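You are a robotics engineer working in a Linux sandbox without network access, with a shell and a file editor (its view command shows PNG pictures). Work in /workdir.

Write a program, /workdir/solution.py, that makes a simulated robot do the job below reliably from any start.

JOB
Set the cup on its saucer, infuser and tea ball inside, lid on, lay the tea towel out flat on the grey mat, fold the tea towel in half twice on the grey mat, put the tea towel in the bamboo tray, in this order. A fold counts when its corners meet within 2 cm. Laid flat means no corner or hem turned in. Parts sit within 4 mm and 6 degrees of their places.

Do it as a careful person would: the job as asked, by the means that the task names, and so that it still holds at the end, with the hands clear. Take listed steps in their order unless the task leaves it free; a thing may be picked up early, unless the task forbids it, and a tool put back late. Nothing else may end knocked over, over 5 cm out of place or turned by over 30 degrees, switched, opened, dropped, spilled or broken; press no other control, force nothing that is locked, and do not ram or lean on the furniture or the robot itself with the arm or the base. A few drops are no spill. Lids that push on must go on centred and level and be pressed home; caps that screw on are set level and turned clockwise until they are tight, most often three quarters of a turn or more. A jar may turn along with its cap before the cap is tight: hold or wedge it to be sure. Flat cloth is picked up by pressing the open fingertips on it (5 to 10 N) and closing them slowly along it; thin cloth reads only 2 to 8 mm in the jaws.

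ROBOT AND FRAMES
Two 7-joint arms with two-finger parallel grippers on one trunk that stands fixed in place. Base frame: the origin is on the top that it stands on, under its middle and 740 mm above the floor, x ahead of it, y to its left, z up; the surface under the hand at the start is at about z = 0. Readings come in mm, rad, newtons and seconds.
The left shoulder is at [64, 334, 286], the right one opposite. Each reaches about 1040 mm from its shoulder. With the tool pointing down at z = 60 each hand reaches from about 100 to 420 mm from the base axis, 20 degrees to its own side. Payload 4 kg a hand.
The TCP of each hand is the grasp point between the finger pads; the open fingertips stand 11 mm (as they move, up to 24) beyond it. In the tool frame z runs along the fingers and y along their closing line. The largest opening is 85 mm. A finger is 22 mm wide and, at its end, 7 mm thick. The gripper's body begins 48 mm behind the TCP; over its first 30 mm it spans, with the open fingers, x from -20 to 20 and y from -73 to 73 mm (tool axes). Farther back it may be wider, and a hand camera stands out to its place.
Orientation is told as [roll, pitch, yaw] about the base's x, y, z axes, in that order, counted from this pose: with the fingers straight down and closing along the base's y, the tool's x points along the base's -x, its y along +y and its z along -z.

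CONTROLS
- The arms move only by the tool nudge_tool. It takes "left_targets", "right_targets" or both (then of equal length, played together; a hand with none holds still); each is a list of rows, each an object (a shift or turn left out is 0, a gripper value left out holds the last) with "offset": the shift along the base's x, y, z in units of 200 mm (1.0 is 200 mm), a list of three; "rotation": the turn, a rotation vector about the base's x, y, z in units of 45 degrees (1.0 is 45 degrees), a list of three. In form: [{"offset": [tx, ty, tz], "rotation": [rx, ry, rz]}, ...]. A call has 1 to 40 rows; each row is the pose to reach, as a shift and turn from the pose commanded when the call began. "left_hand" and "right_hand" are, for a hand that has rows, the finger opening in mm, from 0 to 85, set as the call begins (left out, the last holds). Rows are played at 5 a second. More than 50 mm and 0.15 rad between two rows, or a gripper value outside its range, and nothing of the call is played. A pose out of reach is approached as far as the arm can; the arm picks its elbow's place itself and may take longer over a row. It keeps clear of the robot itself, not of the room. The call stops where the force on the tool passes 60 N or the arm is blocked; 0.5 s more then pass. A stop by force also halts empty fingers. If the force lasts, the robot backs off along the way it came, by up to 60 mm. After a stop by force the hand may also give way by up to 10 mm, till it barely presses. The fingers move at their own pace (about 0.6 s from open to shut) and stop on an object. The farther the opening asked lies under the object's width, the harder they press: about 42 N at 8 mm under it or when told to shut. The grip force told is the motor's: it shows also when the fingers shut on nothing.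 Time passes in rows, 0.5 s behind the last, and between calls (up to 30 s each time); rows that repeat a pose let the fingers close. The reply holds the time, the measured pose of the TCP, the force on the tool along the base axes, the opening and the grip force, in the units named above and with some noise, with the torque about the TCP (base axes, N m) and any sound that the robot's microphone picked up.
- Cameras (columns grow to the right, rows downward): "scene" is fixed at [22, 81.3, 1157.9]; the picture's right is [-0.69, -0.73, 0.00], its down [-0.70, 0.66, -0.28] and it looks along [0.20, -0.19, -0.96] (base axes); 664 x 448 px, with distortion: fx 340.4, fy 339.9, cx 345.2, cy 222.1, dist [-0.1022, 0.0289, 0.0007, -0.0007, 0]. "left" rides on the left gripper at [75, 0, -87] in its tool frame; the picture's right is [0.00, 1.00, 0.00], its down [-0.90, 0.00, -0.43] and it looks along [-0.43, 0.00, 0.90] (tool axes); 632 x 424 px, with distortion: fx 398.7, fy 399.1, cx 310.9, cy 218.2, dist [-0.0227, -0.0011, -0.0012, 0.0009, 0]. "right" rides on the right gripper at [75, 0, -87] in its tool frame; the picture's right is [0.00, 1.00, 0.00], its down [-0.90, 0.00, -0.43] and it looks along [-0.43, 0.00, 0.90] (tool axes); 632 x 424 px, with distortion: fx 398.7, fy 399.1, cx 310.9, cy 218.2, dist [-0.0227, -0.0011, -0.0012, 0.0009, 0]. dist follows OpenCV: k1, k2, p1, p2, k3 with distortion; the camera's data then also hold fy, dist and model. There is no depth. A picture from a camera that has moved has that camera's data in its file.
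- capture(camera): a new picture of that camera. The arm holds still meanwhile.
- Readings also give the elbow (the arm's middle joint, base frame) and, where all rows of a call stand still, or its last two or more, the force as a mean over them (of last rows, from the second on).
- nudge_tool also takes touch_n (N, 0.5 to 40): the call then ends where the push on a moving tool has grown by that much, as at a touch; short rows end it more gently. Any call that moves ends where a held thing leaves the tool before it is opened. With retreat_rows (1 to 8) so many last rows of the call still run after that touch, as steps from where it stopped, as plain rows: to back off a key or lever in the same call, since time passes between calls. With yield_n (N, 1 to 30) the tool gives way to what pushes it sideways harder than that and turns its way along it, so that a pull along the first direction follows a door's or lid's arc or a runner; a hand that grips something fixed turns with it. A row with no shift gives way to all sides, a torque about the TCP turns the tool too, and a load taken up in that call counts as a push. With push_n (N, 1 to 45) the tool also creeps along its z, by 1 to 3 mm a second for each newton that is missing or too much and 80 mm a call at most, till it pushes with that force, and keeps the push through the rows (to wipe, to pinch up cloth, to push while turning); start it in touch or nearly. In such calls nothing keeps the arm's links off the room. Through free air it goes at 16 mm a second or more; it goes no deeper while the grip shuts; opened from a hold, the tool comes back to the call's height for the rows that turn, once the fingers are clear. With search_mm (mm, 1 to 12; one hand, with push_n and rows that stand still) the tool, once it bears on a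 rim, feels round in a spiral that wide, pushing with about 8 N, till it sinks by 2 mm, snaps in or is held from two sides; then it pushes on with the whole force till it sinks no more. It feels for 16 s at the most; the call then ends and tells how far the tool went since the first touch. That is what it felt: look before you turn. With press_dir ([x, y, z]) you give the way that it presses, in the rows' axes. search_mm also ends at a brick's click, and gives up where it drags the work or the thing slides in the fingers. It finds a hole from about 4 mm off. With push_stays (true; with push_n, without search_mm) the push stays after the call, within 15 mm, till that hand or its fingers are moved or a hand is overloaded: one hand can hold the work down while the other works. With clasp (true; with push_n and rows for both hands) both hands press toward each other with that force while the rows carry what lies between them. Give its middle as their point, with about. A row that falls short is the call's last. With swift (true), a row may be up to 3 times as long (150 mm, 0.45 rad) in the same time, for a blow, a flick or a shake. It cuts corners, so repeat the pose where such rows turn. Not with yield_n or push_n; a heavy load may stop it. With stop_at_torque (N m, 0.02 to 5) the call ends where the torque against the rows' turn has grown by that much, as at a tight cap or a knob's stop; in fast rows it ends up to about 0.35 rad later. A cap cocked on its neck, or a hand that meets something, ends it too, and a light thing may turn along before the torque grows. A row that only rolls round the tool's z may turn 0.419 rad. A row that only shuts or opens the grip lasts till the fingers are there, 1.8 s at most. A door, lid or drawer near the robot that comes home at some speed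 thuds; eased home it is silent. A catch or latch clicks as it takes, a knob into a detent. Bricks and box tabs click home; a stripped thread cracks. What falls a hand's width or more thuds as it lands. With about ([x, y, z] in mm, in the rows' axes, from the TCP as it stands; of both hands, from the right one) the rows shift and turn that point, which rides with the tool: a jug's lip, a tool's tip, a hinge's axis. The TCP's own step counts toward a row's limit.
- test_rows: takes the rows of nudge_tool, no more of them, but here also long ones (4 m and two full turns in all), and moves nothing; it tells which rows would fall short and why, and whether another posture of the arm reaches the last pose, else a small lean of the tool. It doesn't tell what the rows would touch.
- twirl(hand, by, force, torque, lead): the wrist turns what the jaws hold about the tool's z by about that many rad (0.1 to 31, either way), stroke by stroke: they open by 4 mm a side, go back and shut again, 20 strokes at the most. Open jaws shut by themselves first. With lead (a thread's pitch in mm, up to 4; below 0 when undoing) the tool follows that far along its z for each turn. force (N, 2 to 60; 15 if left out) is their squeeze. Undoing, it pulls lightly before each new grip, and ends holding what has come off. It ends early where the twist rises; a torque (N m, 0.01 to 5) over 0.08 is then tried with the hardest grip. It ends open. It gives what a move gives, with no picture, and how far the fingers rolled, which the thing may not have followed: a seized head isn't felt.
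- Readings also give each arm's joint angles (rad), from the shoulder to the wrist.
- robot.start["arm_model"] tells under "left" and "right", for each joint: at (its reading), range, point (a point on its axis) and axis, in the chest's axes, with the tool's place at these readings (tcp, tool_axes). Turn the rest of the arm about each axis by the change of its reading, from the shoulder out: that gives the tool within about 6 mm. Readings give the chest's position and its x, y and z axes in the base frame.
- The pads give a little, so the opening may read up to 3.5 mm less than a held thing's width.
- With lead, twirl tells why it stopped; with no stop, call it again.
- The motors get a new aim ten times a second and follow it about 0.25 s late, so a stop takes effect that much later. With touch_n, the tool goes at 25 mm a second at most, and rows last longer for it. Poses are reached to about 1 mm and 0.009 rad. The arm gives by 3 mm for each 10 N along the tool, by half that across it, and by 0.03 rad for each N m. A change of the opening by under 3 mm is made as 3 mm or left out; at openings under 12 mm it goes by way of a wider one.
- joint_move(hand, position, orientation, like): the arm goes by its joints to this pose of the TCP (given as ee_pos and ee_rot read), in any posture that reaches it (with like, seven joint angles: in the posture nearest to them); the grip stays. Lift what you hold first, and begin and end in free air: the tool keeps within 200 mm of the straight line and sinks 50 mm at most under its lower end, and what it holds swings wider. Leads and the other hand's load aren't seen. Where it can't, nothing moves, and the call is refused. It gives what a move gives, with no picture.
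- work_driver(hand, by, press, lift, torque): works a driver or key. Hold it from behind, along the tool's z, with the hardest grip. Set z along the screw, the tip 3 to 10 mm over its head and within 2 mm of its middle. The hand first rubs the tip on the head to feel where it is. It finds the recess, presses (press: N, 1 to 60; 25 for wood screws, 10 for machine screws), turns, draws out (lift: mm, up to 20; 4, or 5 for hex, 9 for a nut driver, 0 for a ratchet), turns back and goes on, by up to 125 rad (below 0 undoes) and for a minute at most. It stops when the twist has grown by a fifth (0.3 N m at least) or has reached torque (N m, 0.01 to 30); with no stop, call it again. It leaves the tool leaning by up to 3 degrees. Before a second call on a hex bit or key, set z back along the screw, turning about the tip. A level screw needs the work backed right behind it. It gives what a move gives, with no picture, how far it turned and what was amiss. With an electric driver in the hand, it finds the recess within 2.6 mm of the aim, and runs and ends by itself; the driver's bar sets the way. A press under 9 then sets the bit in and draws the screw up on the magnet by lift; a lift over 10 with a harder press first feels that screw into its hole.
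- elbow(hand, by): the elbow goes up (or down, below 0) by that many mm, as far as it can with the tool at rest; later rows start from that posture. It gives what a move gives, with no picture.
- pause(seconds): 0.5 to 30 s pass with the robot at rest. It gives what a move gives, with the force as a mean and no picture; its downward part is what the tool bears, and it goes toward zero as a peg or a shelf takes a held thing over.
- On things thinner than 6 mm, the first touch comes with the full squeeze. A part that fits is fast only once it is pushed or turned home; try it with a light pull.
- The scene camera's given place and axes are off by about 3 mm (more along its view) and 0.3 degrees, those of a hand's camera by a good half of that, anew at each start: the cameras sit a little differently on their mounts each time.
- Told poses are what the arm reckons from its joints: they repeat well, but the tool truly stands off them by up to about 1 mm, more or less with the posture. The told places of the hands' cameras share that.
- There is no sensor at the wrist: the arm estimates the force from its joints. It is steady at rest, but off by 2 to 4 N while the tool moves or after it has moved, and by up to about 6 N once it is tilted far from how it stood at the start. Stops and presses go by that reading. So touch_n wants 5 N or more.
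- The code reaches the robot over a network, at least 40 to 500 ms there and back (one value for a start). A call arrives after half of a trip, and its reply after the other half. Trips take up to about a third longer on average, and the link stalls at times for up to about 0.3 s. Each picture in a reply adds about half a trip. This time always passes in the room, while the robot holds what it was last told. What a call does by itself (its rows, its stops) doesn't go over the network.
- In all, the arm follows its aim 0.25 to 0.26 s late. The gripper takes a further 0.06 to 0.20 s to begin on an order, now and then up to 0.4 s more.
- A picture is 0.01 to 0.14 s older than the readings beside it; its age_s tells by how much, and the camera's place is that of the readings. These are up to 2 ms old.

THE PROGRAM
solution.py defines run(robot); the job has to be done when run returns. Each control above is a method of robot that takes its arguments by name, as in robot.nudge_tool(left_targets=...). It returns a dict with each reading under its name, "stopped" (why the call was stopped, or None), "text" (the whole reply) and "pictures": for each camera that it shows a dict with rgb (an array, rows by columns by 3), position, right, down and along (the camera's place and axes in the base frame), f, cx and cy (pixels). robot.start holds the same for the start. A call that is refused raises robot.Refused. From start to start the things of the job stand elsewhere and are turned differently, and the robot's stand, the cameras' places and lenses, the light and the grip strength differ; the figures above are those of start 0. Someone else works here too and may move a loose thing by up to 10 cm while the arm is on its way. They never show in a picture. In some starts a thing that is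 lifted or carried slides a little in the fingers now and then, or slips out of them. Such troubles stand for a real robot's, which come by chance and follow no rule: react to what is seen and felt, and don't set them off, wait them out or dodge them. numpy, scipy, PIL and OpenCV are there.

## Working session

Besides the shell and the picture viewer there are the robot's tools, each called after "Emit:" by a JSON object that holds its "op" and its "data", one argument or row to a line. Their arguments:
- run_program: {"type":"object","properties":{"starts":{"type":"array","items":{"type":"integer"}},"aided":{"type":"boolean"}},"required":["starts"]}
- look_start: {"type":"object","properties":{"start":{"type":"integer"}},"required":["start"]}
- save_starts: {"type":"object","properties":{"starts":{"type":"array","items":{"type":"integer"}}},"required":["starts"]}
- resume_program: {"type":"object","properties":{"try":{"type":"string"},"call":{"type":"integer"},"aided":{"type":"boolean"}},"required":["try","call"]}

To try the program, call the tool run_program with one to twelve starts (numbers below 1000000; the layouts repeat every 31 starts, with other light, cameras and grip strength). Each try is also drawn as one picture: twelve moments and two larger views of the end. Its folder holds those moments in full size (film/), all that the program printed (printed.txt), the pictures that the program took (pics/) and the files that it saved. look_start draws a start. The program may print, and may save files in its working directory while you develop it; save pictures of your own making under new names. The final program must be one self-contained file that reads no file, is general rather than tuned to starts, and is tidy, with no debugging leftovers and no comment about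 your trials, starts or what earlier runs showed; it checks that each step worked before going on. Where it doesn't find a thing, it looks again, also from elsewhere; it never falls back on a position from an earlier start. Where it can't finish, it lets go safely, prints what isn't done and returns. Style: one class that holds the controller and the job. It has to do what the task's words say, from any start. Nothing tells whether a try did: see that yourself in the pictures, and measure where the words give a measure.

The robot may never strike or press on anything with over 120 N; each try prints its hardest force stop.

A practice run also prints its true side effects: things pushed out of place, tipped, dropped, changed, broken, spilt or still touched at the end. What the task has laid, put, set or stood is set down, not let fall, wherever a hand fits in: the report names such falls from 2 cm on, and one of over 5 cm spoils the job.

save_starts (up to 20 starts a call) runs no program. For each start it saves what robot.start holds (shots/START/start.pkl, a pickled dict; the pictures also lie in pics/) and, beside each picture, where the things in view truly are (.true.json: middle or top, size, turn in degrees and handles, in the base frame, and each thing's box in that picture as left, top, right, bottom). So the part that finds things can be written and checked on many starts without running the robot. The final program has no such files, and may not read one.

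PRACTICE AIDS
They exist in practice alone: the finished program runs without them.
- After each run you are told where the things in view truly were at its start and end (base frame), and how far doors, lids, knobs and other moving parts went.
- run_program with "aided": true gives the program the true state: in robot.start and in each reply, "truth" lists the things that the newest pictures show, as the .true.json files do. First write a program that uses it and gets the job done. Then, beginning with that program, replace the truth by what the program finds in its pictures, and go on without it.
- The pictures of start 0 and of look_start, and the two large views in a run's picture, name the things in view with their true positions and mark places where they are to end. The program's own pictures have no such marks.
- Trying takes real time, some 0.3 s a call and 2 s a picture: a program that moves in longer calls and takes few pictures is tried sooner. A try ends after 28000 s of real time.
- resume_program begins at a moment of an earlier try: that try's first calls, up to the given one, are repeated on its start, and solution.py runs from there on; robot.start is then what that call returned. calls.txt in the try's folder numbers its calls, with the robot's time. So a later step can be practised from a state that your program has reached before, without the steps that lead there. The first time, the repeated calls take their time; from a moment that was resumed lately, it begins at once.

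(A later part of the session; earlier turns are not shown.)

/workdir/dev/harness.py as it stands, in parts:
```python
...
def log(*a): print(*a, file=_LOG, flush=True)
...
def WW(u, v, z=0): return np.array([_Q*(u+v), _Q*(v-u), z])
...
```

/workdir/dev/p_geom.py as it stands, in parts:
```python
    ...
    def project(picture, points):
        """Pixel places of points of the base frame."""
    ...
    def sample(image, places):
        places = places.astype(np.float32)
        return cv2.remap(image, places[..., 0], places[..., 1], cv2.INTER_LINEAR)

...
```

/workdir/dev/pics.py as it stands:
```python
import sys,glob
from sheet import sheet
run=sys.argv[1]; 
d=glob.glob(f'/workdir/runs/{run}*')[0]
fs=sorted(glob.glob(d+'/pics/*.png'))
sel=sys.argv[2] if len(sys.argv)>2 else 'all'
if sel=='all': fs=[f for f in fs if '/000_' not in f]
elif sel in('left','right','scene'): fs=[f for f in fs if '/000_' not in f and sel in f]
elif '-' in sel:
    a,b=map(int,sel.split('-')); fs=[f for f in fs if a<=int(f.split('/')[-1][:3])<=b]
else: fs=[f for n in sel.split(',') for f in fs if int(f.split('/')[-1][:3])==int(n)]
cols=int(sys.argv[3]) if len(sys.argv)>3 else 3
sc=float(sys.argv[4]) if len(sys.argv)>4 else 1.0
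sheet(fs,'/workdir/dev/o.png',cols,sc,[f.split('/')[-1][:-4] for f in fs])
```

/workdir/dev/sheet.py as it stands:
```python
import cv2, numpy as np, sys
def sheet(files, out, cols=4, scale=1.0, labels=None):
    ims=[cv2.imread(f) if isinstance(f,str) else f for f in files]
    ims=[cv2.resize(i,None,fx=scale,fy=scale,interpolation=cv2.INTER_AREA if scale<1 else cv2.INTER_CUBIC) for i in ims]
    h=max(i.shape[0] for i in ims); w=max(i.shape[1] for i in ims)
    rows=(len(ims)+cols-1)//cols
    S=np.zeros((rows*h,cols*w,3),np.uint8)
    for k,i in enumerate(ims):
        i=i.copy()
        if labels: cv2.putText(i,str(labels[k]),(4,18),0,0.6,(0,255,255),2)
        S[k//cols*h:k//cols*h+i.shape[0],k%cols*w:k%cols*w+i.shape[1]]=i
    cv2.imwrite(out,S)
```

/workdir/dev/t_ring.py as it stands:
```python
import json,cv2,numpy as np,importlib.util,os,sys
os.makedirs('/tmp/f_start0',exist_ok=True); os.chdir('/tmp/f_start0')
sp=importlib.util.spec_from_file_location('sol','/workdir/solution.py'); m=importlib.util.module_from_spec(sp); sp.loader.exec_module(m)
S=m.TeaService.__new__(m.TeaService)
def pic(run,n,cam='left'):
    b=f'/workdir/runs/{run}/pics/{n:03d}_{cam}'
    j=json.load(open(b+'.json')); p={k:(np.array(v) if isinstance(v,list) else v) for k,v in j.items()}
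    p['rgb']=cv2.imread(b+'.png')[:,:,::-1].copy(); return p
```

Emit:
{"op": "run_program", "data": {
  "starts": [2,7,10,16,17,18,21,23,24,26,28,30],
  "aided": true
}}

```text
start 2: the program ran to its end; ended at 101 s after 59 calls; force stops 0; side effects: none; picture: runs/065_start2/film.png
truly, at the start (base frame, mm): wooden saucer middle [89.0, -151.0, 8.0], turned -84.0 degrees; tall tea cup middle [197.0, 22.0, 39.0], turned 53.0 degrees; tea infuser middle [124.0, 77.0, 29.0], turned 53.0 degrees; tea ball middle [182.0, 153.0, 16.0], turned 53.0 degrees; tea cup lid middle [255.0, 97.0, 19.0], turned 53.0 degrees; tea towel middle [506.0, -640.0, 26.0], its own corners [[569.0, -730.0, 1.0], [549.0, -663.0, 1.0], [432.0, -497.0, 1.0], [510.0, -682.0, 46.0]], 17% lying open; grey mat top [300.0, -223.0, 0.0], turned 135.0 degrees; towel basket top [617.0, -324.0, 4.0], turned 136.0 degrees; bamboo tray middle [617.0, -324.0, 14.0], turned 136.0 degrees
truly, at the end (base frame, mm): wooden saucer middle [89.0, -151.0, 8.0], turned -84.0 degrees; tall tea cup middle [89.0, -151.0, 40.0], turned 53.0 degrees; tea cup lid middle [89.0, -151.0, 94.0], turned 53.0 degrees; tea towel middle [506.0, -640.0, 26.0], its own corners [[569.0, -730.0, 1.0], [549.0, -663.0, 1.0], [432.0, -497.0, 1.0], [510.0, -682.0, 46.0]], 17% lying open; grey mat top [300.0, -223.0, 0.0], turned 135.0 degrees; towel basket top [617.0, -324.0, 4.0], turned 136.0 degrees; black tray middle [189.0, 85.0, 7.0], turned 143.0 degrees; yellow t-shirt middle [-137.0, 87.0, 32.0], its own corners (two of the hem, then the upper outer ends) [[-76.0, 35.0, 1.0], [-134.0, 80.0, 1.0], [-101.0, 191.0, 1.0], [-152.0, -6.0, 1.0]], the middle of its top edge [-179.0, 163.0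, 5.0], 20% lying open; bamboo tray middle [617.0, -324.0, 14.0], turned 136.0 degrees

start 7: the program ran to its end; ended at 79 s after 59 calls; force stops 0; side effects: none; picture: runs/065_start7/film.png
truly, at the start (base frame, mm): wooden saucer middle [73.0, -134.0, 8.0], turned -56.0 degrees; tall tea cup middle [213.0, 26.0, 39.0], turned 48.0 degrees; tea infuser middle [145.0, 87.0, 29.0], turned 48.0 degrees; tea ball middle [208.0, 158.0, 16.0], turned 48.0 degrees; tea cup lid middle [276.0, 97.0, 19.0], turned 48.0 degrees; tea towel middle [500.0, -614.0, 22.0], its own corners [[539.0, -705.0, 1.0], [477.0, -616.0, 1.0], [482.0, -472.0, 2.0], [453.0, -681.0, 22.0]], 19% lying open; grey mat top [300.0, -223.0, 0.0], turned 135.0 degrees; towel basket top [606.0, -327.0, 4.0], turned 138.0 degrees; bamboo tray middle [606.0, -327.0, 14.0], turned 138.0 degrees
truly, at the end (base frame, mm): wooden saucer middle [73.0, -135.0, 8.0], turned -56.0 degrees; tall tea cup middle [74.0, -135.0, 40.0], turned 48.0 degrees; tea cup lid middle [76.0, -134.0, 94.0], turned 48.0 degrees; tea towel middle [500.0, -614.0, 22.0], its own corners [[539.0, -705.0, 1.0], [477.0, -616.0, 1.0], [482.0, -472.0, 2.0], [453.0, -681.0, 22.0]], 19% lying open; grey mat top [300.0, -223.0, 0.0], turned 135.0 degrees; towel basket top [606.0, -327.0, 4.0], turned 138.0 degrees; black tray middle [210.0, 89.0, 7.0], turned 138.0 degrees; yellow t-shirt middle [-137.0, 87.0, 32.0], its own corners (two of the hem, then the upper outer ends) [[-76.0, 35.0, 1.0], [-134.0, 80.0, 1.0], [-101.0, 191.0, 1.0], [-152.0, -6.0, 1.0]], the middle of its top edge [-179.0, 163.0, 5.0], 20% lying open; bamboo tray middle [606.0, -327.0, 14.0], turned 138.0 degrees

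start 10: the program ran to its end; ended at 80 s after 59 calls; force stops 0; side effects: none; picture: runs/065_start10/film.png
truly, at the start (base frame, mm): wooden saucer middle [89.0, -119.0, 8.0], turned -100.0 degrees; tall tea cup middle [209.0, 31.0, 39.0], turned 59.0 degrees; tea infuser middle [131.0, 78.0, 29.0], turned 59.0 degrees; tea ball middle [179.0, 159.0, 16.0], turned 59.0 degrees; tea cup lid middle [258.0, 112.0, 19.0], turned 59.0 degrees; tea towel middle [581.0, -656.0, 18.0], its own corners [[640.0, -762.0, 1.0], [571.0, -669.0, 1.0], [521.0, -505.0, 1.0], [599.0, -690.0, 46.0]], 21% lying open; grey mat top [301.0, -223.0, 0.0], turned 135.0 degrees; towel basket top [621.0, -338.0, 4.0], turned 136.0 degrees; bamboo tray middle [621.0, -338.0, 14.0], turned 136.0 degrees; black tray middle [194.0, 92.0, 7.0], turned 149.0 degrees
truly, at the end (base frame, mm): wooden saucer middle [89.0, -119.0, 8.0], turned -100.0 degrees; tall tea cup middle [90.0, -119.0, 40.0], turned 60.0 degrees; tea infuser middle [89.0, -120.0, 61.0], turned 59.0 degrees; tea cup lid middle [88.0, -120.0, 94.0], turned 59.0 degrees; tea towel middle [581.0, -656.0, 18.0], its own corners [[640.0, -762.0, 1.0], [571.0, -669.0, 1.0], [521.0, -505.0, 1.0], [599.0, -690.0, 46.0]], 21% lying open; grey mat top [301.0, -223.0, 0.0], turned 135.0 degrees; towel basket top [621.0, -338.0, 4.0], turned 136.0 degrees; black tray middle [194.0, 92.0, 7.0], turned 149.0 degrees; yellow t-shirt middle [-137.0, 87.0, 32.0], its own corners (two of the hem, then the upper outer ends) [[-76.0, 35.0, 1.0], [-134.0, 80.0, 1.0], [-101.0, 191.0, 1.0], [-152.0, -6.0, 1.0]], the middle of its top edge [-179.0, 163.0, 5.0], 20% lying open; bamboo tray middle [621.0, -338.0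, 14.0], turned 136.0 degrees

start 16: the program ran to its end; ended at 99 s after 59 calls; force stops 0; side effects: none; picture: runs/065_start16/film.png
truly, at the start (base frame, mm): wooden saucer middle [94.0, -77.0, 8.0], turned 126.0 degrees; tall tea cup middle [214.0, 28.0, 39.0], turned 54.0 degrees; tea infuser middle [140.0, 82.0, 29.0], turned 54.0 degrees; tea ball middle [195.0, 159.0, 16.0], turned 54.0 degrees; tea cup lid middle [270.0, 105.0, 19.0], turned 54.0 degrees; tea towel middle [547.0, -657.0, 18.0], its own corners [[628.0, -745.0, 1.0], [547.0, -670.0, 1.0], [457.0, -551.0, 1.0], [465.0, -715.0, 1.0]], 26% lying open; grey mat top [301.0, -223.0, 0.0], turned 135.0 degrees; towel basket top [621.0, -338.0, 4.0], turned 135.0 degrees; bamboo tray middle [621.0, -338.0, 14.0], turned 135.0 degrees; black tray middle [204.0, 91.0, 7.0], turned 144.0 degrees
truly, at the end (base frame, mm): wooden saucer middle [94.0, -77.0, 8.0], turned 126.0 degrees; tall tea cup middle [94.0, -77.0, 40.0], turned 54.0 degrees; tea cup lid middle [94.0, -79.0, 94.0], turned 53.0 degrees; tea towel middle [547.0, -657.0, 18.0], its own corners [[628.0, -745.0, 1.0], [547.0, -670.0, 1.0], [457.0, -551.0, 1.0], [465.0, -715.0, 1.0]], 26% lying open; grey mat top [301.0, -223.0, 0.0], turned 135.0 degrees; towel basket top [621.0, -338.0, 4.0], turned 135.0 degrees; black tray middle [204.0, 91.0, 7.0], turned 144.0 degrees; yellow t-shirt middle [-137.0, 87.0, 32.0], its own corners (two of the hem, then the upper outer ends) [[-76.0, 35.0, 1.0], [-134.0, 80.0, 1.0], [-101.0, 191.0, 1.0], [-152.0, -6.0, 1.0]], the middle of its top edge [-179.0, 163.0, 5.0], 20% lying open; bamboo tray middle [621.0, -338.0, 14.0], turned 135.0 degrees

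start 17: the program ran to its end; ended at 82 s after 59 calls; force stops 0; side effects: none; picture: runs/065_start17/film.png
truly, at the start (base frame, mm): wooden saucer middle [88.0, -72.0, 8.0], turned 132.0 degrees; tall tea cup middle [209.0, 25.0, 39.0], turned 55.0 degrees; tea infuser middle [134.0, 78.0, 29.0], turned 55.0 degrees; tea ball middle [189.0, 155.0, 16.0], turned 55.0 degrees; tea cup lid middle [264.0, 102.0, 19.0], turned 55.0 degrees; tea towel middle [557.0, -637.0, 18.0], its own corners [[613.0, -737.0, 1.0], [565.0, -647.0, 1.0], [484.0, -496.0, 1.0], [552.0, -665.0, 42.0]], 20% lying open; grey mat top [300.0, -223.0, 0.0], turned 135.0 degrees; towel basket top [612.0, -330.0, 4.0], turned 134.0 degrees; black tray middle [198.0, 87.0, 7.0], turned 145.0 degrees; bamboo tray middle [612.0, -330.0, 14.0], turned 134.0 degrees
truly, at the end (base frame, mm): wooden saucer middle [88.0, -72.0, 8.0], turned 132.0 degrees; tall tea cup middle [87.0, -71.0, 40.0], turned 55.0 degrees; tea cup lid middle [87.0, -71.0, 94.0], turned 55.0 degrees; tea towel middle [557.0, -637.0, 18.0], its own corners [[613.0, -737.0, 1.0], [565.0, -647.0, 1.0], [484.0, -496.0, 1.0], [552.0, -665.0, 42.0]], 20% lying open; grey mat top [300.0, -223.0, 0.0], turned 135.0 degrees; towel basket top [612.0, -330.0, 4.0], turned 134.0 degrees; black tray middle [198.0, 87.0, 7.0], turned 145.0 degrees; yellow t-shirt middle [-137.0, 87.0, 32.0], its own corners (two of the hem, then the upper outer ends) [[-76.0, 35.0, 1.0], [-134.0, 80.0, 1.0], [-101.0, 191.0, 1.0], [-152.0, -6.0, 1.0]], the middle of its top edge [-179.0, 163.0, 5.0], 20% lying open; bamboo tray middle [612.0, -330.0, 14.0], turned 134.0 degrees

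start 18: the program ran to its end; ended at 82 s after 62 calls; force stops 0; side effects: none; picture: runs/065_start18/film.png
truly, at the start (base frame, mm): wooden saucer middle [76.0, -134.0, 8.0], turned -114.0 degrees; tall tea cup middle [186.0, 23.0, 39.0], turned 46.0 degrees; tea infuser middle [121.0, 87.0, 29.0], turned 46.0 degrees; tea ball middle [187.0, 155.0, 16.0], turned 46.0 degrees; tea cup lid middle [253.0, 91.0, 19.0], turned 46.0 degrees; tea towel middle [479.0, -577.0, 18.0], its own corners [[527.0, -696.0, 1.0], [475.0, -591.0, 1.0], [412.0, -428.0, 1.0], [569.0, -546.0, 1.0]], 28% lying open; grey mat top [300.0, -223.0, 0.0], turned 135.0 degrees; towel basket top [631.0, -351.0, 4.0], turned 136.0 degrees; bamboo tray middle [631.0, -351.0, 14.0], turned 136.0 degrees
truly, at the end (base frame, mm): wooden saucer middle [76.0, -134.0, 8.0], turned -114.0 degrees; tall tea cup middle [76.0, -134.0, 40.0], turned 41.0 degrees; tea infuser middle [77.0, -135.0, 61.0], turned 43.0 degrees; tea cup lid middle [78.0, -135.0, 94.0], turned 46.0 degrees; tea towel middle [479.0, -577.0, 18.0], its own corners [[527.0, -696.0, 1.0], [475.0, -591.0, 1.0], [412.0, -428.0, 1.0], [569.0, -546.0, 1.0]], 28% lying open; grey mat top [300.0, -223.0, 0.0], turned 135.0 degrees; towel basket top [631.0, -351.0, 4.0], turned 136.0 degrees; black tray middle [186.0, 86.0, 7.0], turned 136.0 degrees; yellow t-shirt middle [-137.0, 87.0, 32.0], its own corners (two of the hem, then the upper outer ends) [[-76.0, 35.0, 1.0], [-134.0, 80.0, 1.0], [-101.0, 191.0, 1.0], [-152.0, -6.0, 1.0]], the middle of its top edge [-179.0, 163.0, 5.0], 20% lying open; bamboo tray middle [631.0, -351.0, 14.0], turned 136.0 degrees
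MOVED tea infuser [121.  87.  29.] [149.  39.  29.]

start 21: the program ran to its end; ended at 95 s after 59 calls; force stops 0; side effects: none; picture: runs/065_start21/film.png
truly, at the start (base frame, mm): wooden saucer middle [111.0, -116.0, 8.0], turned -131.0 degrees; tall tea cup middle [162.0, 50.0, 39.0], turned 44.0 degrees; tea infuser middle [98.0, 116.0, 29.0], turned 44.0 degrees; tea ball middle [166.0, 182.0, 16.0], turned 44.0 degrees; tea cup lid middle [231.0, 116.0, 19.0], turned 44.0 degrees; tea towel middle [492.0, -588.0, 18.0], its own corners [[548.0, -686.0, 1.0], [511.0, -594.0, 1.0], [427.0, -446.0, 1.0], [567.0, -536.0, 1.0]], 24% lying open; grey mat top [300.0, -223.0, 0.0], turned 135.0 degrees; towel basket top [649.0, -377.0, 4.0], turned 133.0 degrees; black tray middle [163.0, 114.0, 7.0], turned 134.0 degrees; bamboo tray middle [649.0, -377.0, 14.0], turned 133.0 degrees
truly, at the end (base frame, mm): wooden saucer middle [111.0, -116.0, 8.0], turned -131.0 degrees; tall tea cup middle [111.0, -116.0, 40.0], turned 44.0 degrees; tea infuser middle [113.0, -117.0, 61.0], turned 44.0 degrees; tea cup lid middle [112.0, -117.0, 94.0], turned 44.0 degrees; tea towel middle [492.0, -588.0, 18.0], its own corners [[548.0, -686.0, 1.0], [511.0, -594.0, 1.0], [427.0, -446.0, 1.0], [567.0, -536.0, 1.0]], 24% lying open; grey mat top [300.0, -223.0, 0.0], turned 135.0 degrees; towel basket top [649.0, -377.0, 4.0], turned 133.0 degrees; black tray middle [163.0, 114.0, 7.0], turned 134.0 degrees; yellow t-shirt middle [-137.0, 87.0, 32.0], its own corners (two of the hem, then the upper outer ends) [[-76.0, 35.0, 1.0], [-134.0, 80.0, 1.0], [-101.0, 191.0, 1.0], [-152.0, -6.0, 1.0]], the middle of its top edge [-179.0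, 163.0, 5.0], 20% lying open; bamboo tray middle [649.0, -377.0, 14.0], turned 133.0 degrees

start 23: the program ran to its end; ended at 81 s after 59 calls; force stops 0; side effects: none; picture: runs/065_start23/film.png
truly, at the start (base frame, mm): wooden saucer middle [77.0, -133.0, 8.0], turned -15.0 degrees; tall tea cup middle [152.0, 45.0, 39.0], turned 34.0 degrees; tea infuser middle [101.0, 121.0, 29.0], turned 34.0 degrees; tea ball middle [180.0, 174.0, 16.0], turned 34.0 degrees; tea cup lid middle [231.0, 97.0, 19.0], turned 34.0 degrees; tea towel middle [513.0, -621.0, 20.0], its own corners [[549.0, -719.0, 1.0], [487.0, -625.0, 1.0], [460.0, -506.0, 9.0], [512.0, -666.0, 29.0]], 18% lying open; grey mat top [300.0, -223.0, 0.0], turned 135.0 degrees; towel basket top [640.0, -365.0, 4.0], turned 138.0 degrees; black tray middle [165.0, 107.0, 7.0], turned 124.0 degrees; bamboo tray middle [640.0, -365.0, 14.0], turned 138.0 degrees
truly, at the end (base frame, mm): wooden saucer middle [79.0, -135.0, 8.0], turned -19.0 degrees; tall tea cup middle [80.0, -135.0, 40.0], turned 27.0 degrees; tea cup lid middle [80.0, -136.0, 94.0], turned 34.0 degrees; tea towel middle [513.0, -621.0, 20.0], its own corners [[549.0, -719.0, 1.0], [487.0, -625.0, 1.0], [460.0, -506.0, 9.0], [512.0, -666.0, 29.0]], 18% lying open; grey mat top [300.0, -223.0, 0.0], turned 135.0 degrees; towel basket top [640.0, -365.0, 4.0], turned 138.0 degrees; black tray middle [165.0, 107.0, 7.0], turned 124.0 degrees; yellow t-shirt middle [-137.0, 87.0, 32.0], its own corners (two of the hem, then the upper outer ends) [[-76.0, 35.0, 1.0], [-134.0, 80.0, 1.0], [-101.0, 191.0, 1.0], [-152.0, -6.0, 1.0]], the middle of its top edge [-179.0, 163.0, 5.0], 20% lying open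; bamboo tray middle [640.0, -365.0, 14.0], turned 138.0 degrees

start 24: the program ran to its end; ended at 95 s after 62 calls; force stops 0; side effects: none; picture: runs/065_start24/film.png
truly, at the start (base frame, mm): wooden saucer middle [113.0, -56.0, 8.0], turned -45.0 degrees; tall tea cup middle [181.0, 75.0, 39.0], turned 44.0 degrees; tea infuser middle [117.0, 141.0, 29.0], turned 44.0 degrees; tea ball middle [186.0, 207.0, 16.0], turned 44.0 degrees; tea cup lid middle [250.0, 141.0, 19.0], turned 44.0 degrees; tea towel middle [510.0, -554.0, 20.0], its own corners [[589.0, -675.0, 1.0], [496.0, -570.0, 1.0], [466.0, -434.0, 1.0], [534.0, -566.0, 44.0]], 19% lying open; grey mat top [301.0, -152.0, 0.0], turned 135.0 degrees; towel basket top [616.0, -257.0, 4.0], turned 133.0 degrees; black tray middle [182.0, 138.0, 7.0], turned 134.0 degrees; bamboo tray middle [616.0, -257.0, 14.0], turned 133.0 degrees
truly, at the end (base frame, mm): wooden saucer middle [113.0, -56.0, 8.0], turned -45.0 degrees; tall tea cup middle [114.0, -58.0, 40.0], turned 44.0 degrees; tea infuser middle [115.0, -56.0, 61.0], turned 45.0 degrees; tea cup lid middle [115.0, -57.0, 94.0], turned 44.0 degrees; tea towel middle [510.0, -554.0, 20.0], its own corners [[589.0, -675.0, 1.0], [496.0, -570.0, 1.0], [466.0, -434.0, 1.0], [534.0, -566.0, 44.0]], 19% lying open; grey mat top [301.0, -152.0, 0.0], turned 135.0 degrees; towel basket top [616.0, -257.0, 4.0], turned 133.0 degrees; black tray middle [182.0, 138.0, 7.0], turned 134.0 degrees; yellow t-shirt middle [-137.0, 157.0, 32.0], its own corners (two of the hem, then the upper outer ends) [[-76.0, 106.0, 1.0], [-134.0, 151.0, 1.0], [-101.0, 262.0, 1.0], [-152.0, 65.0, 1.0]], the middle of its top edge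 [-179.0, 234.0, 5.0], 20% lying open
MOVED tea ball [186. 207.  16.] [125. 183.  16.]

start 26: the program ran to its end; ended at 89 s after 59 calls; force stops 0; side effects: none; picture: runs/065_start26/film.png
truly, at the start (base frame, mm): wooden saucer middle [86.0, -148.0, 8.0], turned 23.0 degrees; tall tea cup middle [183.0, 33.0, 39.0], turned 55.0 degrees; tea infuser middle [107.0, 86.0, 29.0], turned 55.0 degrees; tea ball middle [161.0, 164.0, 16.0], turned 55.0 degrees; tea cup lid middle [237.0, 111.0, 19.0], turned 55.0 degrees; tea towel middle [552.0, -623.0, 17.0], its own corners [[600.0, -726.0, 1.0], [539.0, -644.0, 1.0], [520.0, -479.0, 1.0], [566.0, -658.0, 43.0]], 22% lying open; grey mat top [300.0, -223.0, 0.0], turned 135.0 degrees; towel basket top [631.0, -344.0, 4.0], turned 132.0 degrees; bamboo tray middle [631.0, -344.0, 14.0], turned 132.0 degrees; black tray middle [171.0, 96.0, 7.0], turned 145.0 degrees
truly, at the end (base frame, mm): wooden saucer middle [86.0, -148.0, 8.0], turned 23.0 degrees; tall tea cup middle [85.0, -148.0, 40.0], turned 56.0 degrees; tea infuser middle [86.0, -148.0, 61.0], turned 59.0 degrees; tea cup lid middle [86.0, -148.0, 94.0], turned 55.0 degrees; tea towel middle [552.0, -623.0, 17.0], its own corners [[600.0, -726.0, 1.0], [539.0, -644.0, 1.0], [520.0, -479.0, 1.0], [566.0, -658.0, 43.0]], 22% lying open; grey mat top [300.0, -223.0, 0.0], turned 135.0 degrees; towel basket top [631.0, -344.0, 4.0], turned 132.0 degrees; black tray middle [171.0, 96.0, 7.0], turned 145.0 degrees; yellow t-shirt middle [-137.0, 87.0, 32.0], its own corners (two of the hem, then the upper outer ends) [[-76.0, 35.0, 1.0], [-134.0, 80.0, 1.0], [-101.0, 191.0, 1.0], [-152.0, -6.0, 1.0]], the middle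 of its top edge [-179.0, 163.0, 5.0], 20% lying open; bamboo tray middle [631.0, -344.0, 14.0], turned 132.0 degrees

start 28: the program ran to its end; ended at 85 s after 59 calls; force stops 0; side effects: none; picture: runs/065_start28/film.png
truly, at the start (base frame, mm): wooden saucer middle [90.0, -145.0, 8.0], turned -174.0 degrees; tall tea cup middle [188.0, 46.0, 39.0], turned 54.0 degrees; tea infuser middle [113.0, 101.0, 29.0], turned 54.0 degrees; tea ball middle [170.0, 177.0, 16.0], turned 54.0 degrees; tea cup lid middle [244.0, 123.0, 19.0], turned 54.0 degrees; tea towel middle [543.0, -613.0, 17.0], its own corners [[595.0, -744.0, 3.0], [531.0, -641.0, 1.0], [484.0, -478.0, 1.0], [607.0, -604.0, 1.0]], 25% lying open; grey mat top [301.0, -223.0, 0.0], turned 135.0 degrees; towel basket top [615.0, -346.0, 4.0], turned 135.0 degrees; bamboo tray middle [615.0, -346.0, 14.0], turned 135.0 degrees
truly, at the end (base frame, mm): wooden saucer middle [90.0, -145.0, 8.0], turned -174.0 degrees; tall tea cup middle [90.0, -145.0, 40.0], turned 57.0 degrees; tea infuser middle [90.0, -145.0, 61.0], turned 54.0 degrees; tea cup lid middle [91.0, -144.0, 94.0], turned 54.0 degrees; tea towel middle [543.0, -613.0, 17.0], its own corners [[595.0, -744.0, 3.0], [531.0, -641.0, 1.0], [484.0, -478.0, 1.0], [607.0, -604.0, 1.0]], 25% lying open; grey mat top [301.0, -223.0, 0.0], turned 135.0 degrees; towel basket top [615.0, -346.0, 4.0], turned 135.0 degrees; black tray middle [178.0, 109.0, 7.0], turned 144.0 degrees; yellow t-shirt middle [-137.0, 87.0, 32.0], its own corners (two of the hem, then the upper outer ends) [[-76.0, 35.0, 1.0], [-134.0, 80.0, 1.0], [-101.0, 191.0, 1.0], [-152.0, -6.0, 1.0]], the middle of its top edge [-179.0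, 163.0, 5.0], 20% lying open; bamboo tray middle [615.0, -346.0, 14.0], turned 135.0 degrees

start 30: the program ran to its end; ended at 86 s after 56 calls; force stops 0; side effects: cup lid is still touched; picture: runs/065_start30/film.png
truly, at the start (base frame, mm): wooden saucer middle [72.0, -138.0, 8.0], turned 92.0 degrees; tall tea cup middle [141.0, 71.0, 39.0], turned 31.0 degrees; tea infuser middle [93.0, 150.0, 29.0], turned 31.0 degrees; tea ball middle [175.0, 199.0, 16.0], turned 31.0 degrees; tea cup lid middle [222.0, 120.0, 19.0], turned 31.0 degrees; tea towel middle [527.0, -610.0, 17.0], its own corners [[578.0, -714.0, 1.0], [507.0, -654.0, 4.0], [507.0, -433.0, 1.0], [470.0, -658.0, 1.0]], 28% lying open; grey mat top [265.0, -187.0, 0.0], turned 135.0 degrees; towel basket top [580.0, -311.0, 4.0], turned 135.0 degrees; bamboo tray middle [580.0, -311.0, 14.0], turned 135.0 degrees
truly, at the end (base frame, mm): wooden saucer middle [69.0, -141.0, 18.0], turned 95.0 degrees; tall tea cup middle [24.0, -186.0, 35.0], turned -75.0 degrees; tea infuser middle [-14.0, -222.0, 27.0], turned -47.0 degrees; tea ball middle [57.0, -150.0, 23.0], turned 105.0 degrees; tea cup lid middle [6.0, -198.0, 136.0], turned 30.0 degrees; tea towel middle [527.0, -610.0, 17.0], its own corners [[578.0, -714.0, 1.0], [507.0, -654.0, 4.0], [507.0, -433.0, 1.0], [470.0, -658.0, 1.0]], 28% lying open; grey mat top [265.0, -187.0, 0.0], turned 135.0 degrees; towel basket top [580.0, -311.0, 4.0], turned 135.0 degrees; yellow t-shirt middle [-172.0, 122.0, 32.0], its own corners (two of the hem, then the upper outer ends) [[-112.0, 71.0, 1.0], [-169.0, 115.0, 1.0], [-136.0, 227.0, 1.0], [-187.0, 30.0, 1.0]], the middle of its top edge [-214.0, 198.0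, 5.0], 20% lying open; black tray middle [156.0, 133.0, 7.0], turned 121.0 degrees; bamboo tray middle [580.0, -311.0, 14.0], turned 135.0 degrees
MOVED target tea infuser [  68. -135.   86.] [  49. -160.   87.]
CARRY tea cup lid fell short
EXC ne 953, in mv
    s.go({'left':s.shifted(e,(ttop-seat+5 if name!='tea ball' else 8)*UP)},step=15,rigid=True)
    ~~~~^^^^^^^^^^^^^^^^^^^^^^^^^^^^^^^^^^^^^^^^^^^^^^^^^^^^^^^^^^^^^^^^^^^^^^^^^^^^^^^^^^^^^^
  File "solution.py", line 210, in go
    raise Trouble(stopped)
<run_path>.Trouble: fell short
```

```bash
cd /workdir/dev; grep -v cap ../runs/065_start30/log.txt | cut -c1-200 | sed -n 12,48p; grep -h "SEAT\|INHAND" ../runs/065_start{2,7,10,18,23,24}/log.txt | cut -c1-90; python3 pics.py 065_start30 left 5 0.55
```

```text
SEAT tall tea cup [-0.3 -0.1 -0.1] True 60.5 60.5
#18 t=28.4  L[148.4 -46.9  42.9] tw254 [10. -0.] w80.0 F[ 0 -1  2]
#19 t=30.3  L[139.6 -52.8 182.9] tw255 [-12.   1.] w80.0 F[ 0 -1  2]
#21 t=33.2  L[-40.  173.1  82.4] tw214 [16. -0.] w75.9 F[1 0 2]
#24 t=36.1  L[-40.6 171.8  41.5] tw215 [16. -0.] w75.7 F[-1  0  2]
#25 t=38.1  L[-40.4 171.8  41.7] tw215 [16. -0.] w57.3 F[-1 -1  2]
#26 t=42.5  L[147.5 -48.2 137.8] tw224 [16.  0.] w56.8 F[ 1 -1  1]
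INHAND tea infuser [ 0.7 -0.6 -3.8] 2
#29 t=44.2  L[148.4 -47.2 117.4] tw223 [16. -0.] w56.8 F[0 0 2]
#30 t=45.7  L[148.3 -47.2 110.1] tw223 [16. -0.] w56.8 F[-1  0  4] stopped in row 4 (left hand): the force on the tool changed by as much as was asked; the c
SEAT tea infuser [ 0.5 -0.3 35. ] True 57.3 56.8
#31 t=47.0  L[148.3 -47.2 110. ] tw223 [16. -0.] w76.4 F[-1  0  3]
#32 t=49.2  L[139.1 -52.3 183. ] tw255 [-12.   1.] w76.4 F[ 0 -2  0]
#34 t=53.0  L[-17.  264.9  57.7] tw198 [16. -0.] w46.5 F[1 1 2]
#37 t=56.0  L[-17.4 264.7  13. ] tw199 [16. -0.] w46.5 F[-1  0  3]
#38 t=57.5  L[-17.3 264.8  13.2] tw198 [16. -0.] w23.7 F[-1  0  4]
#39 t=62.2  L[144.2 -50.2 122.7] tw239 [16.  1.] w23.2 F[ 0  0 12]
#42 t=63.9  L[147.9 -80.  119.7] tw241 [16.  0.] w23.2 F[ 0 -1 12]
INHAND tea ball [18.  23.1  3.9] 4
#43 t=65.0  L[147.9 -76.3  94.7] tw242 [16. -1.] w23.2 F[ 1 -2  3]
#44 t=66.1  L[146.8 -76.3  87.2] tw241 [16. -0.] w23.2 F[ 1 -1  2]
SEAT tea ball [ 0.9  2.2 -5.3] False 23.7 23.2
#45 t=67.5  L[146.8 -76.3  87.5] tw241 [16. -0.] w46.0 F[2 0 2]
#46 t=70.2  L[139.2 -84.4 181.9] tw257 [-12.   0.] w46.0 F[-1 -2  2]
#48 t=74.3  L[ 72.9 241.   64.5] tw218 [10. -0.] w40.0 F[0 1 2]
#51 t=77.4  L[ 70.8 242.2  20.7] tw217 [10. -0.] w40.0 F[ 1 -1  2]
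#52 t=79.6  L[ 71.7 241.9  21.7] tw217 [10. -0.] w16.3 F[1 0 2]
#53 t=84.7  L[ 144.8 -134.8  137.4] tw261 [10.  0.] w16.3 F[0 0 2]
   FELL SHORT {'left': array([ 147.1, -166.9,  137.9])} {'left': [1.85, 0.716, 0.52, 1.391, -0.531, 1.23, -0.955]}
INHAND tea cup lid [-0.1 -0.3  1.5] 3
#56 t=86.2  L[ 144.2 -135.7  137.4] tw261 [10.  0.] w16.3 F[1 1 1]
   FELL SHORT {'left': array([ 147.1, -166.9,  108.9])} {'left': [1.85, 0.716, 0.518, 1.389, -0.532, 1.23, -0.955]}
Traceback (most recent call last):
  File "solution.py", line 921, in run
    try: experiment(s)
         ~~~~~~~~~~^^^
  File "solution.py", line 961, in experiment
INHAND tall tea cup [ 0.5  0.7 -0.3] 0
SEAT tall tea cup [-0.2  0.1  0.5] True 60.8 60.8
INHAND tea infuser [-0.8 -0.2 -0.9] 0
SEAT tea infuser [-0.5 -0.5 -0.1] True 58.4 58.4
INHAND tea ball [0.2 0.1 0.9] 0
SEAT tea ball [ 0.3  0.3 -4.1] False 22.8 22.8
INHAND tea cup lid [-0.3  0.6 -0.3] 0
SEAT tea cup lid [ 0.3 -0.2 -0.3] True 16.4 16.4
INHAND tall tea cup [ 0.2  0.1 -0.2] 0
SEAT tall tea cup [ 0.4 -0.7  0.7] True 60.8 60.8
INHAND tea infuser [ 0.1  0.2 -0.4] 1
SEAT tea infuser [ 0.7 -0.3  0.3] True 58.7 58.7
INHAND tea ball [0.9 0.8 0.2] 4
SEAT tea ball [ 0.7  0.5 -4.2] False 23.2 23.2
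INHAND tea cup lid [1.  0.2 0.2] 0
SEAT tea cup lid [ 0.2 -0.4  0.3] True 16.3 16.3
INHAND tall tea cup [ 1.  -0.1 -0.3] 0
SEAT tall tea cup [ 0.6 -0.1  0.6] True 60.1 60.1
INHAND tea infuser [-0.4  0.4 -0.4] 0
SEAT tea infuser [-0.5 -0.5  0.1] True 57.2 57.2
INHAND tea ball [0.4 0.3 1.2] 10
SEAT tea ball [-0.3 -0.6 -4.2] False 24.9 22.4
INHAND tea cup lid [-0.2  0.  -0.4] 0
SEAT tea cup lid [-0.3  0.3  0.3] True 16.5 16.5
INHAND tall tea cup [ 1.2  0.3 -0.5] 0
SEAT tall tea cup [-0.5 -0.   0.8] True 60.9 60.5
INHAND tea infuser [ 0.6  0.6 -0.6] 1
SEAT tea infuser [ 0.2 -0.7  0.4] True 58.8 58.8
INHAND tea ball [ 0.4  0.6 -0.1] 2
SEAT tea ball [-0.1 -0.1 -3.5] False 24.1 24.1
INHAND tea cup lid [0.4 0.1 0.4] 0
SEAT tea cup lid [ 0.6 -0.7  0.1] True 16.3 16.3
INHAND tall tea cup [-0.9  0.1  0.2] 1
SEAT tall tea cup [0.1 0.2 0.3] True 60.0 60.0
INHAND tea infuser [-0.2 -0.  -0.1] 0
SEAT tea infuser [ 1.  -1.1 -0.5] True 58.8 58.8
INHAND tea ball [-0.3 -0.6  0.2] 1
SEAT tea ball [-0.2  0.5 -3.4] False 23.1 23.1
INHAND tea cup lid [ 0.3 -1.1  0.2] 1
SEAT tea cup lid [ 0.4 -0.6  0.3] True 16.5 16.5
INHAND tall tea cup [ 0.9 -0.3  0.4] 0
SEAT tall tea cup [ 0.4 -1.1  0. ] True 60.8 60.8
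INHAND tea infuser [-0.2  0.6 -0.4] 1
SEAT tea infuser [-0.1 -1.   0.4] True 58.7 58.7
INHAND tea ball [-0.4 -0.3  1. ] 4
SEAT tea ball [-0.2  0.1 -4.3] False 24.5 24.5
INHAND tea cup lid [-0.8 -0.1  0.8] 1
SEAT tea cup lid [ 0.4 -0.7 -0.4] True 16.6 16.6
```

View /workdir/dev/o.png

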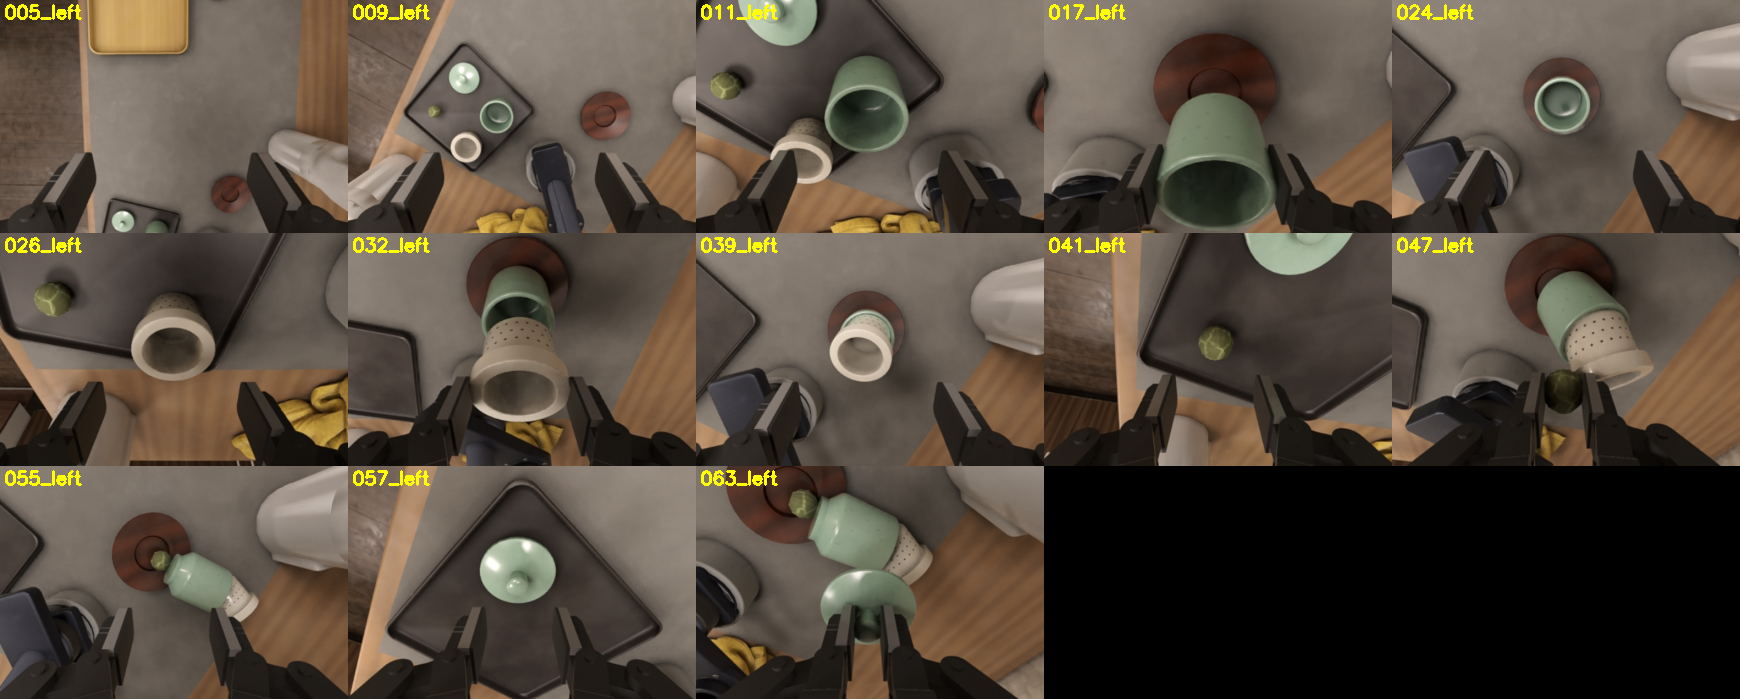

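```bash
cd /workdir/dev; cat >> t_ring.py <<'E'
import pickle,glob
STARTS=[2,7,10,16,17,18,21,23,24,26,28,30]
def load(st,tag,run='065',k=-1):
    f=sorted(glob.glob(f'/workdir/runs/{run}_start{st}/d*_{tag}.pkl'))
    return pickle.load(open(f[k],'rb')) if f else None
TR=pickle.load(open('/workdir/dev/truths.pkl','rb'))
def truth(st): return {x['name']:x for x in TR[st%31]}
E
python3 - <<'E'
import sys; sys.path.insert(0,'/workdir/dev')
from t_ring import *
from sheet import sheet
np.set_printoptions(precision=2,suppress=True,linewidth=220)
th=np.radians(np.arange(0,360,6)); d=np.stack([np.cos(th),np.sin(th),0*th],1)
def feat(im):
    L=np.log(im.astype(np.float32)+8); return np.stack([L[...,0]-L[...,1],L[...,2]-L[...,1],L[...,1]],-1)
ims=[]
for st in STARTS:
    T=truth(st); D=load(st,'tea'); p=D['p']; F=feat(p['rgb'])
    g=np.median(feat(load(st,'site')['p']['rgb'])[80:280,200:450].reshape(-1,3),0)
    def at(c,z,rs,p=p,F=F): 
        P=np.r_[c[:2],z]+np.array(rs)[:,None,None]*d; return np.median(S.sample(F,S.project(p,P)).reshape(-1,3),0)-g
    c=lambda n:T[n]['centre']
    bt=np.mean([c('tall tea cup'),c('tea ball')],0)
    ps=load(st,'site')['p']; Fs=feat(ps['rgb'])
    print(st,g,'sauc',at(c('wooden saucer'),12,[30,40]),'cup',at(c('tall tea cup'),73,[10,20,28]),'inf',at(c('tea infuser'),53,[26]),'ball',at(c('tea ball'),16,[3,7]),'lid',at(c('tea cup lid'),15,[15,24]),'blk',at(bt,4,[10,25]),'bam',at(np.array(c('bamboo tray'))+[-50,50,0],4,[10,20],ps,Fs),'wood',at(m.WW(450,-270),0,[10,25],ps,Fs))
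    ims+=[load(st,t)['p']['rgb'][:,:,::-1] for t in('site','tea','far')]
sheet(ims,'/workdir/dev/o.png',6,.5)
E
```

```text
2 [ 0.08 -0.11  4.76] sauc [ 0.36 -0.09 -0.52] cup [-0.11 -0.01  0.22] inf [-0.02  0.01  0.61] ball [-0.05 -0.33  0.22] lid [-0.15 -0.01  0.63] blk [ 0.01  0.03 -0.02] bam [ 0.11 -0.39  0.31] wood [ 0.22 -0.25 -0.28]
7 [ 0.07 -0.1   4.74] sauc [ 0.35 -0.1  -0.63] cup [-0.12 -0.    0.26] inf [-0.02  0.02  0.57] ball [-0.05 -0.32  0.11] lid [-0.14 -0.01  0.52] blk [ 0.01  0.03 -0.07] bam [ 0.11 -0.38  0.34] wood [ 0.22 -0.25 -0.26]
10 [ 0.07 -0.13  5.  ] sauc [ 0.35 -0.1  -0.7 ] cup [-0.12 -0.01  0.1 ] inf [-0.01  0.02  0.42] ball [-0.05 -0.35 -0.21] lid [-0.14 -0.01  0.39] blk [ 0.01  0.02 -0.23] bam [ 0.11 -0.38  0.31] wood [ 0.2  -0.25 -0.24]
16 [ 0.06 -0.12  4.93] sauc [ 0.31 -0.07 -0.64] cup [-0.11 -0.    0.22] inf [-0.02  0.02  0.55] ball [-0.05 -0.3   0.17] lid [-0.14 -0.01  0.53] blk [ 0.01  0.03 -0.1 ] bam [ 0.12 -0.39  0.32] wood [ 0.21 -0.25 -0.24]
17 [ 0.09 -0.11  4.93] sauc [ 0.32 -0.08 -0.65] cup [-0.12 -0.    0.26] inf [-0.04  0.02  0.46] ball [-0.05 -0.33  0.05] lid [-0.15 -0.01  0.43] blk [ 0.01  0.02 -0.17] bam [ 0.1  -0.37  0.32] wood [ 0.2  -0.26 -0.21]
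18 [ 0.06 -0.09  4.88] sauc [ 0.35 -0.09 -0.64] cup [-0.14 -0.02  0.19] inf [-0.   -0.    0.53] ball [-0.05 -0.34  0.08] lid [-0.15 -0.02  0.51] blk [ 0.01  0.03 -0.13] bam [ 0.13 -0.39  0.3 ] wood [ 0.2  -0.24 -0.17]
21 [ 0.08 -0.16  4.83] sauc [ 0.32 -0.07 -0.66] cup [-0.15 -0.05 -0.17] inf [-0.01  0.01  0.39] ball [-0.05 -0.35 -0.26] lid [-0.15 -0.    0.46] blk [ 0.02  0.03 -0.34] bam [-0.08  0.16 -4.83] wood [ 0.22 -0.25 -0.24]
23 [-0.01 -0.01  5.  ] sauc [ 0.36 -0.1  -0.6 ] cup [-0.16 -0.05  0.  ] inf [-0.   -0.01  0.47] ball [-0.05 -0.31  0.07] lid [-0.13 -0.03  0.5 ] blk [ 0.01  0.03 -0.21] bam [ 0.11 -0.36  0.31] wood [ 0.2  -0.25 -0.24]
24 [ 0.07 -0.1   4.84] sauc [ 0.29 -0.05 -0.51] cup [-0.14 -0.02  0.2 ] inf [-0.02  0.02  0.63] ball [-0.06 -0.32  0.06] lid [-0.15 -0.01  0.56] blk [ 0.01  0.03 -0.11] bam [ 0.11 -0.38  0.37] wood [ 0.22 -0.26 -0.19]
26 [ 0.05 -0.1   4.81] sauc [ 0.35 -0.1  -0.58] cup [-0.13 -0.01  0.2 ] inf [-0.01  0.01  0.49] ball [-0.05 -0.31  0.11] lid [-0.14 -0.01  0.51] blk [ 0.01  0.03 -0.22] bam [ 0.12 -0.39  0.31] wood [ 0.21 -0.25 -0.2 ]
28 [ 0.06 -0.1   4.97] sauc [ 0.34 -0.09 -0.68] cup [-0.12 -0.02  0.14] inf [-0.02  0.01  0.53] ball [-0.05 -0.31  0.11] lid [-0.13 -0.    0.59] blk [ 0.01  0.02 -0.1 ] bam [ 0.11 -0.38  0.35] wood [ 0.2  -0.26 -0.39]
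30 [ 0.09 -0.09  4.79] sauc [ 0.33 -0.09 -0.56] cup [-0.17 -0.05 -0.03] inf [-0.01  0.    0.59] ball [-0.06 -0.3   0.25] lid [-0.15 -0.02  0.62] blk [ 0.01  0.03 -0.19] bam [ 0.12 -0.38  0.36] wood [ 0.22 -0.26 -0.21]
```

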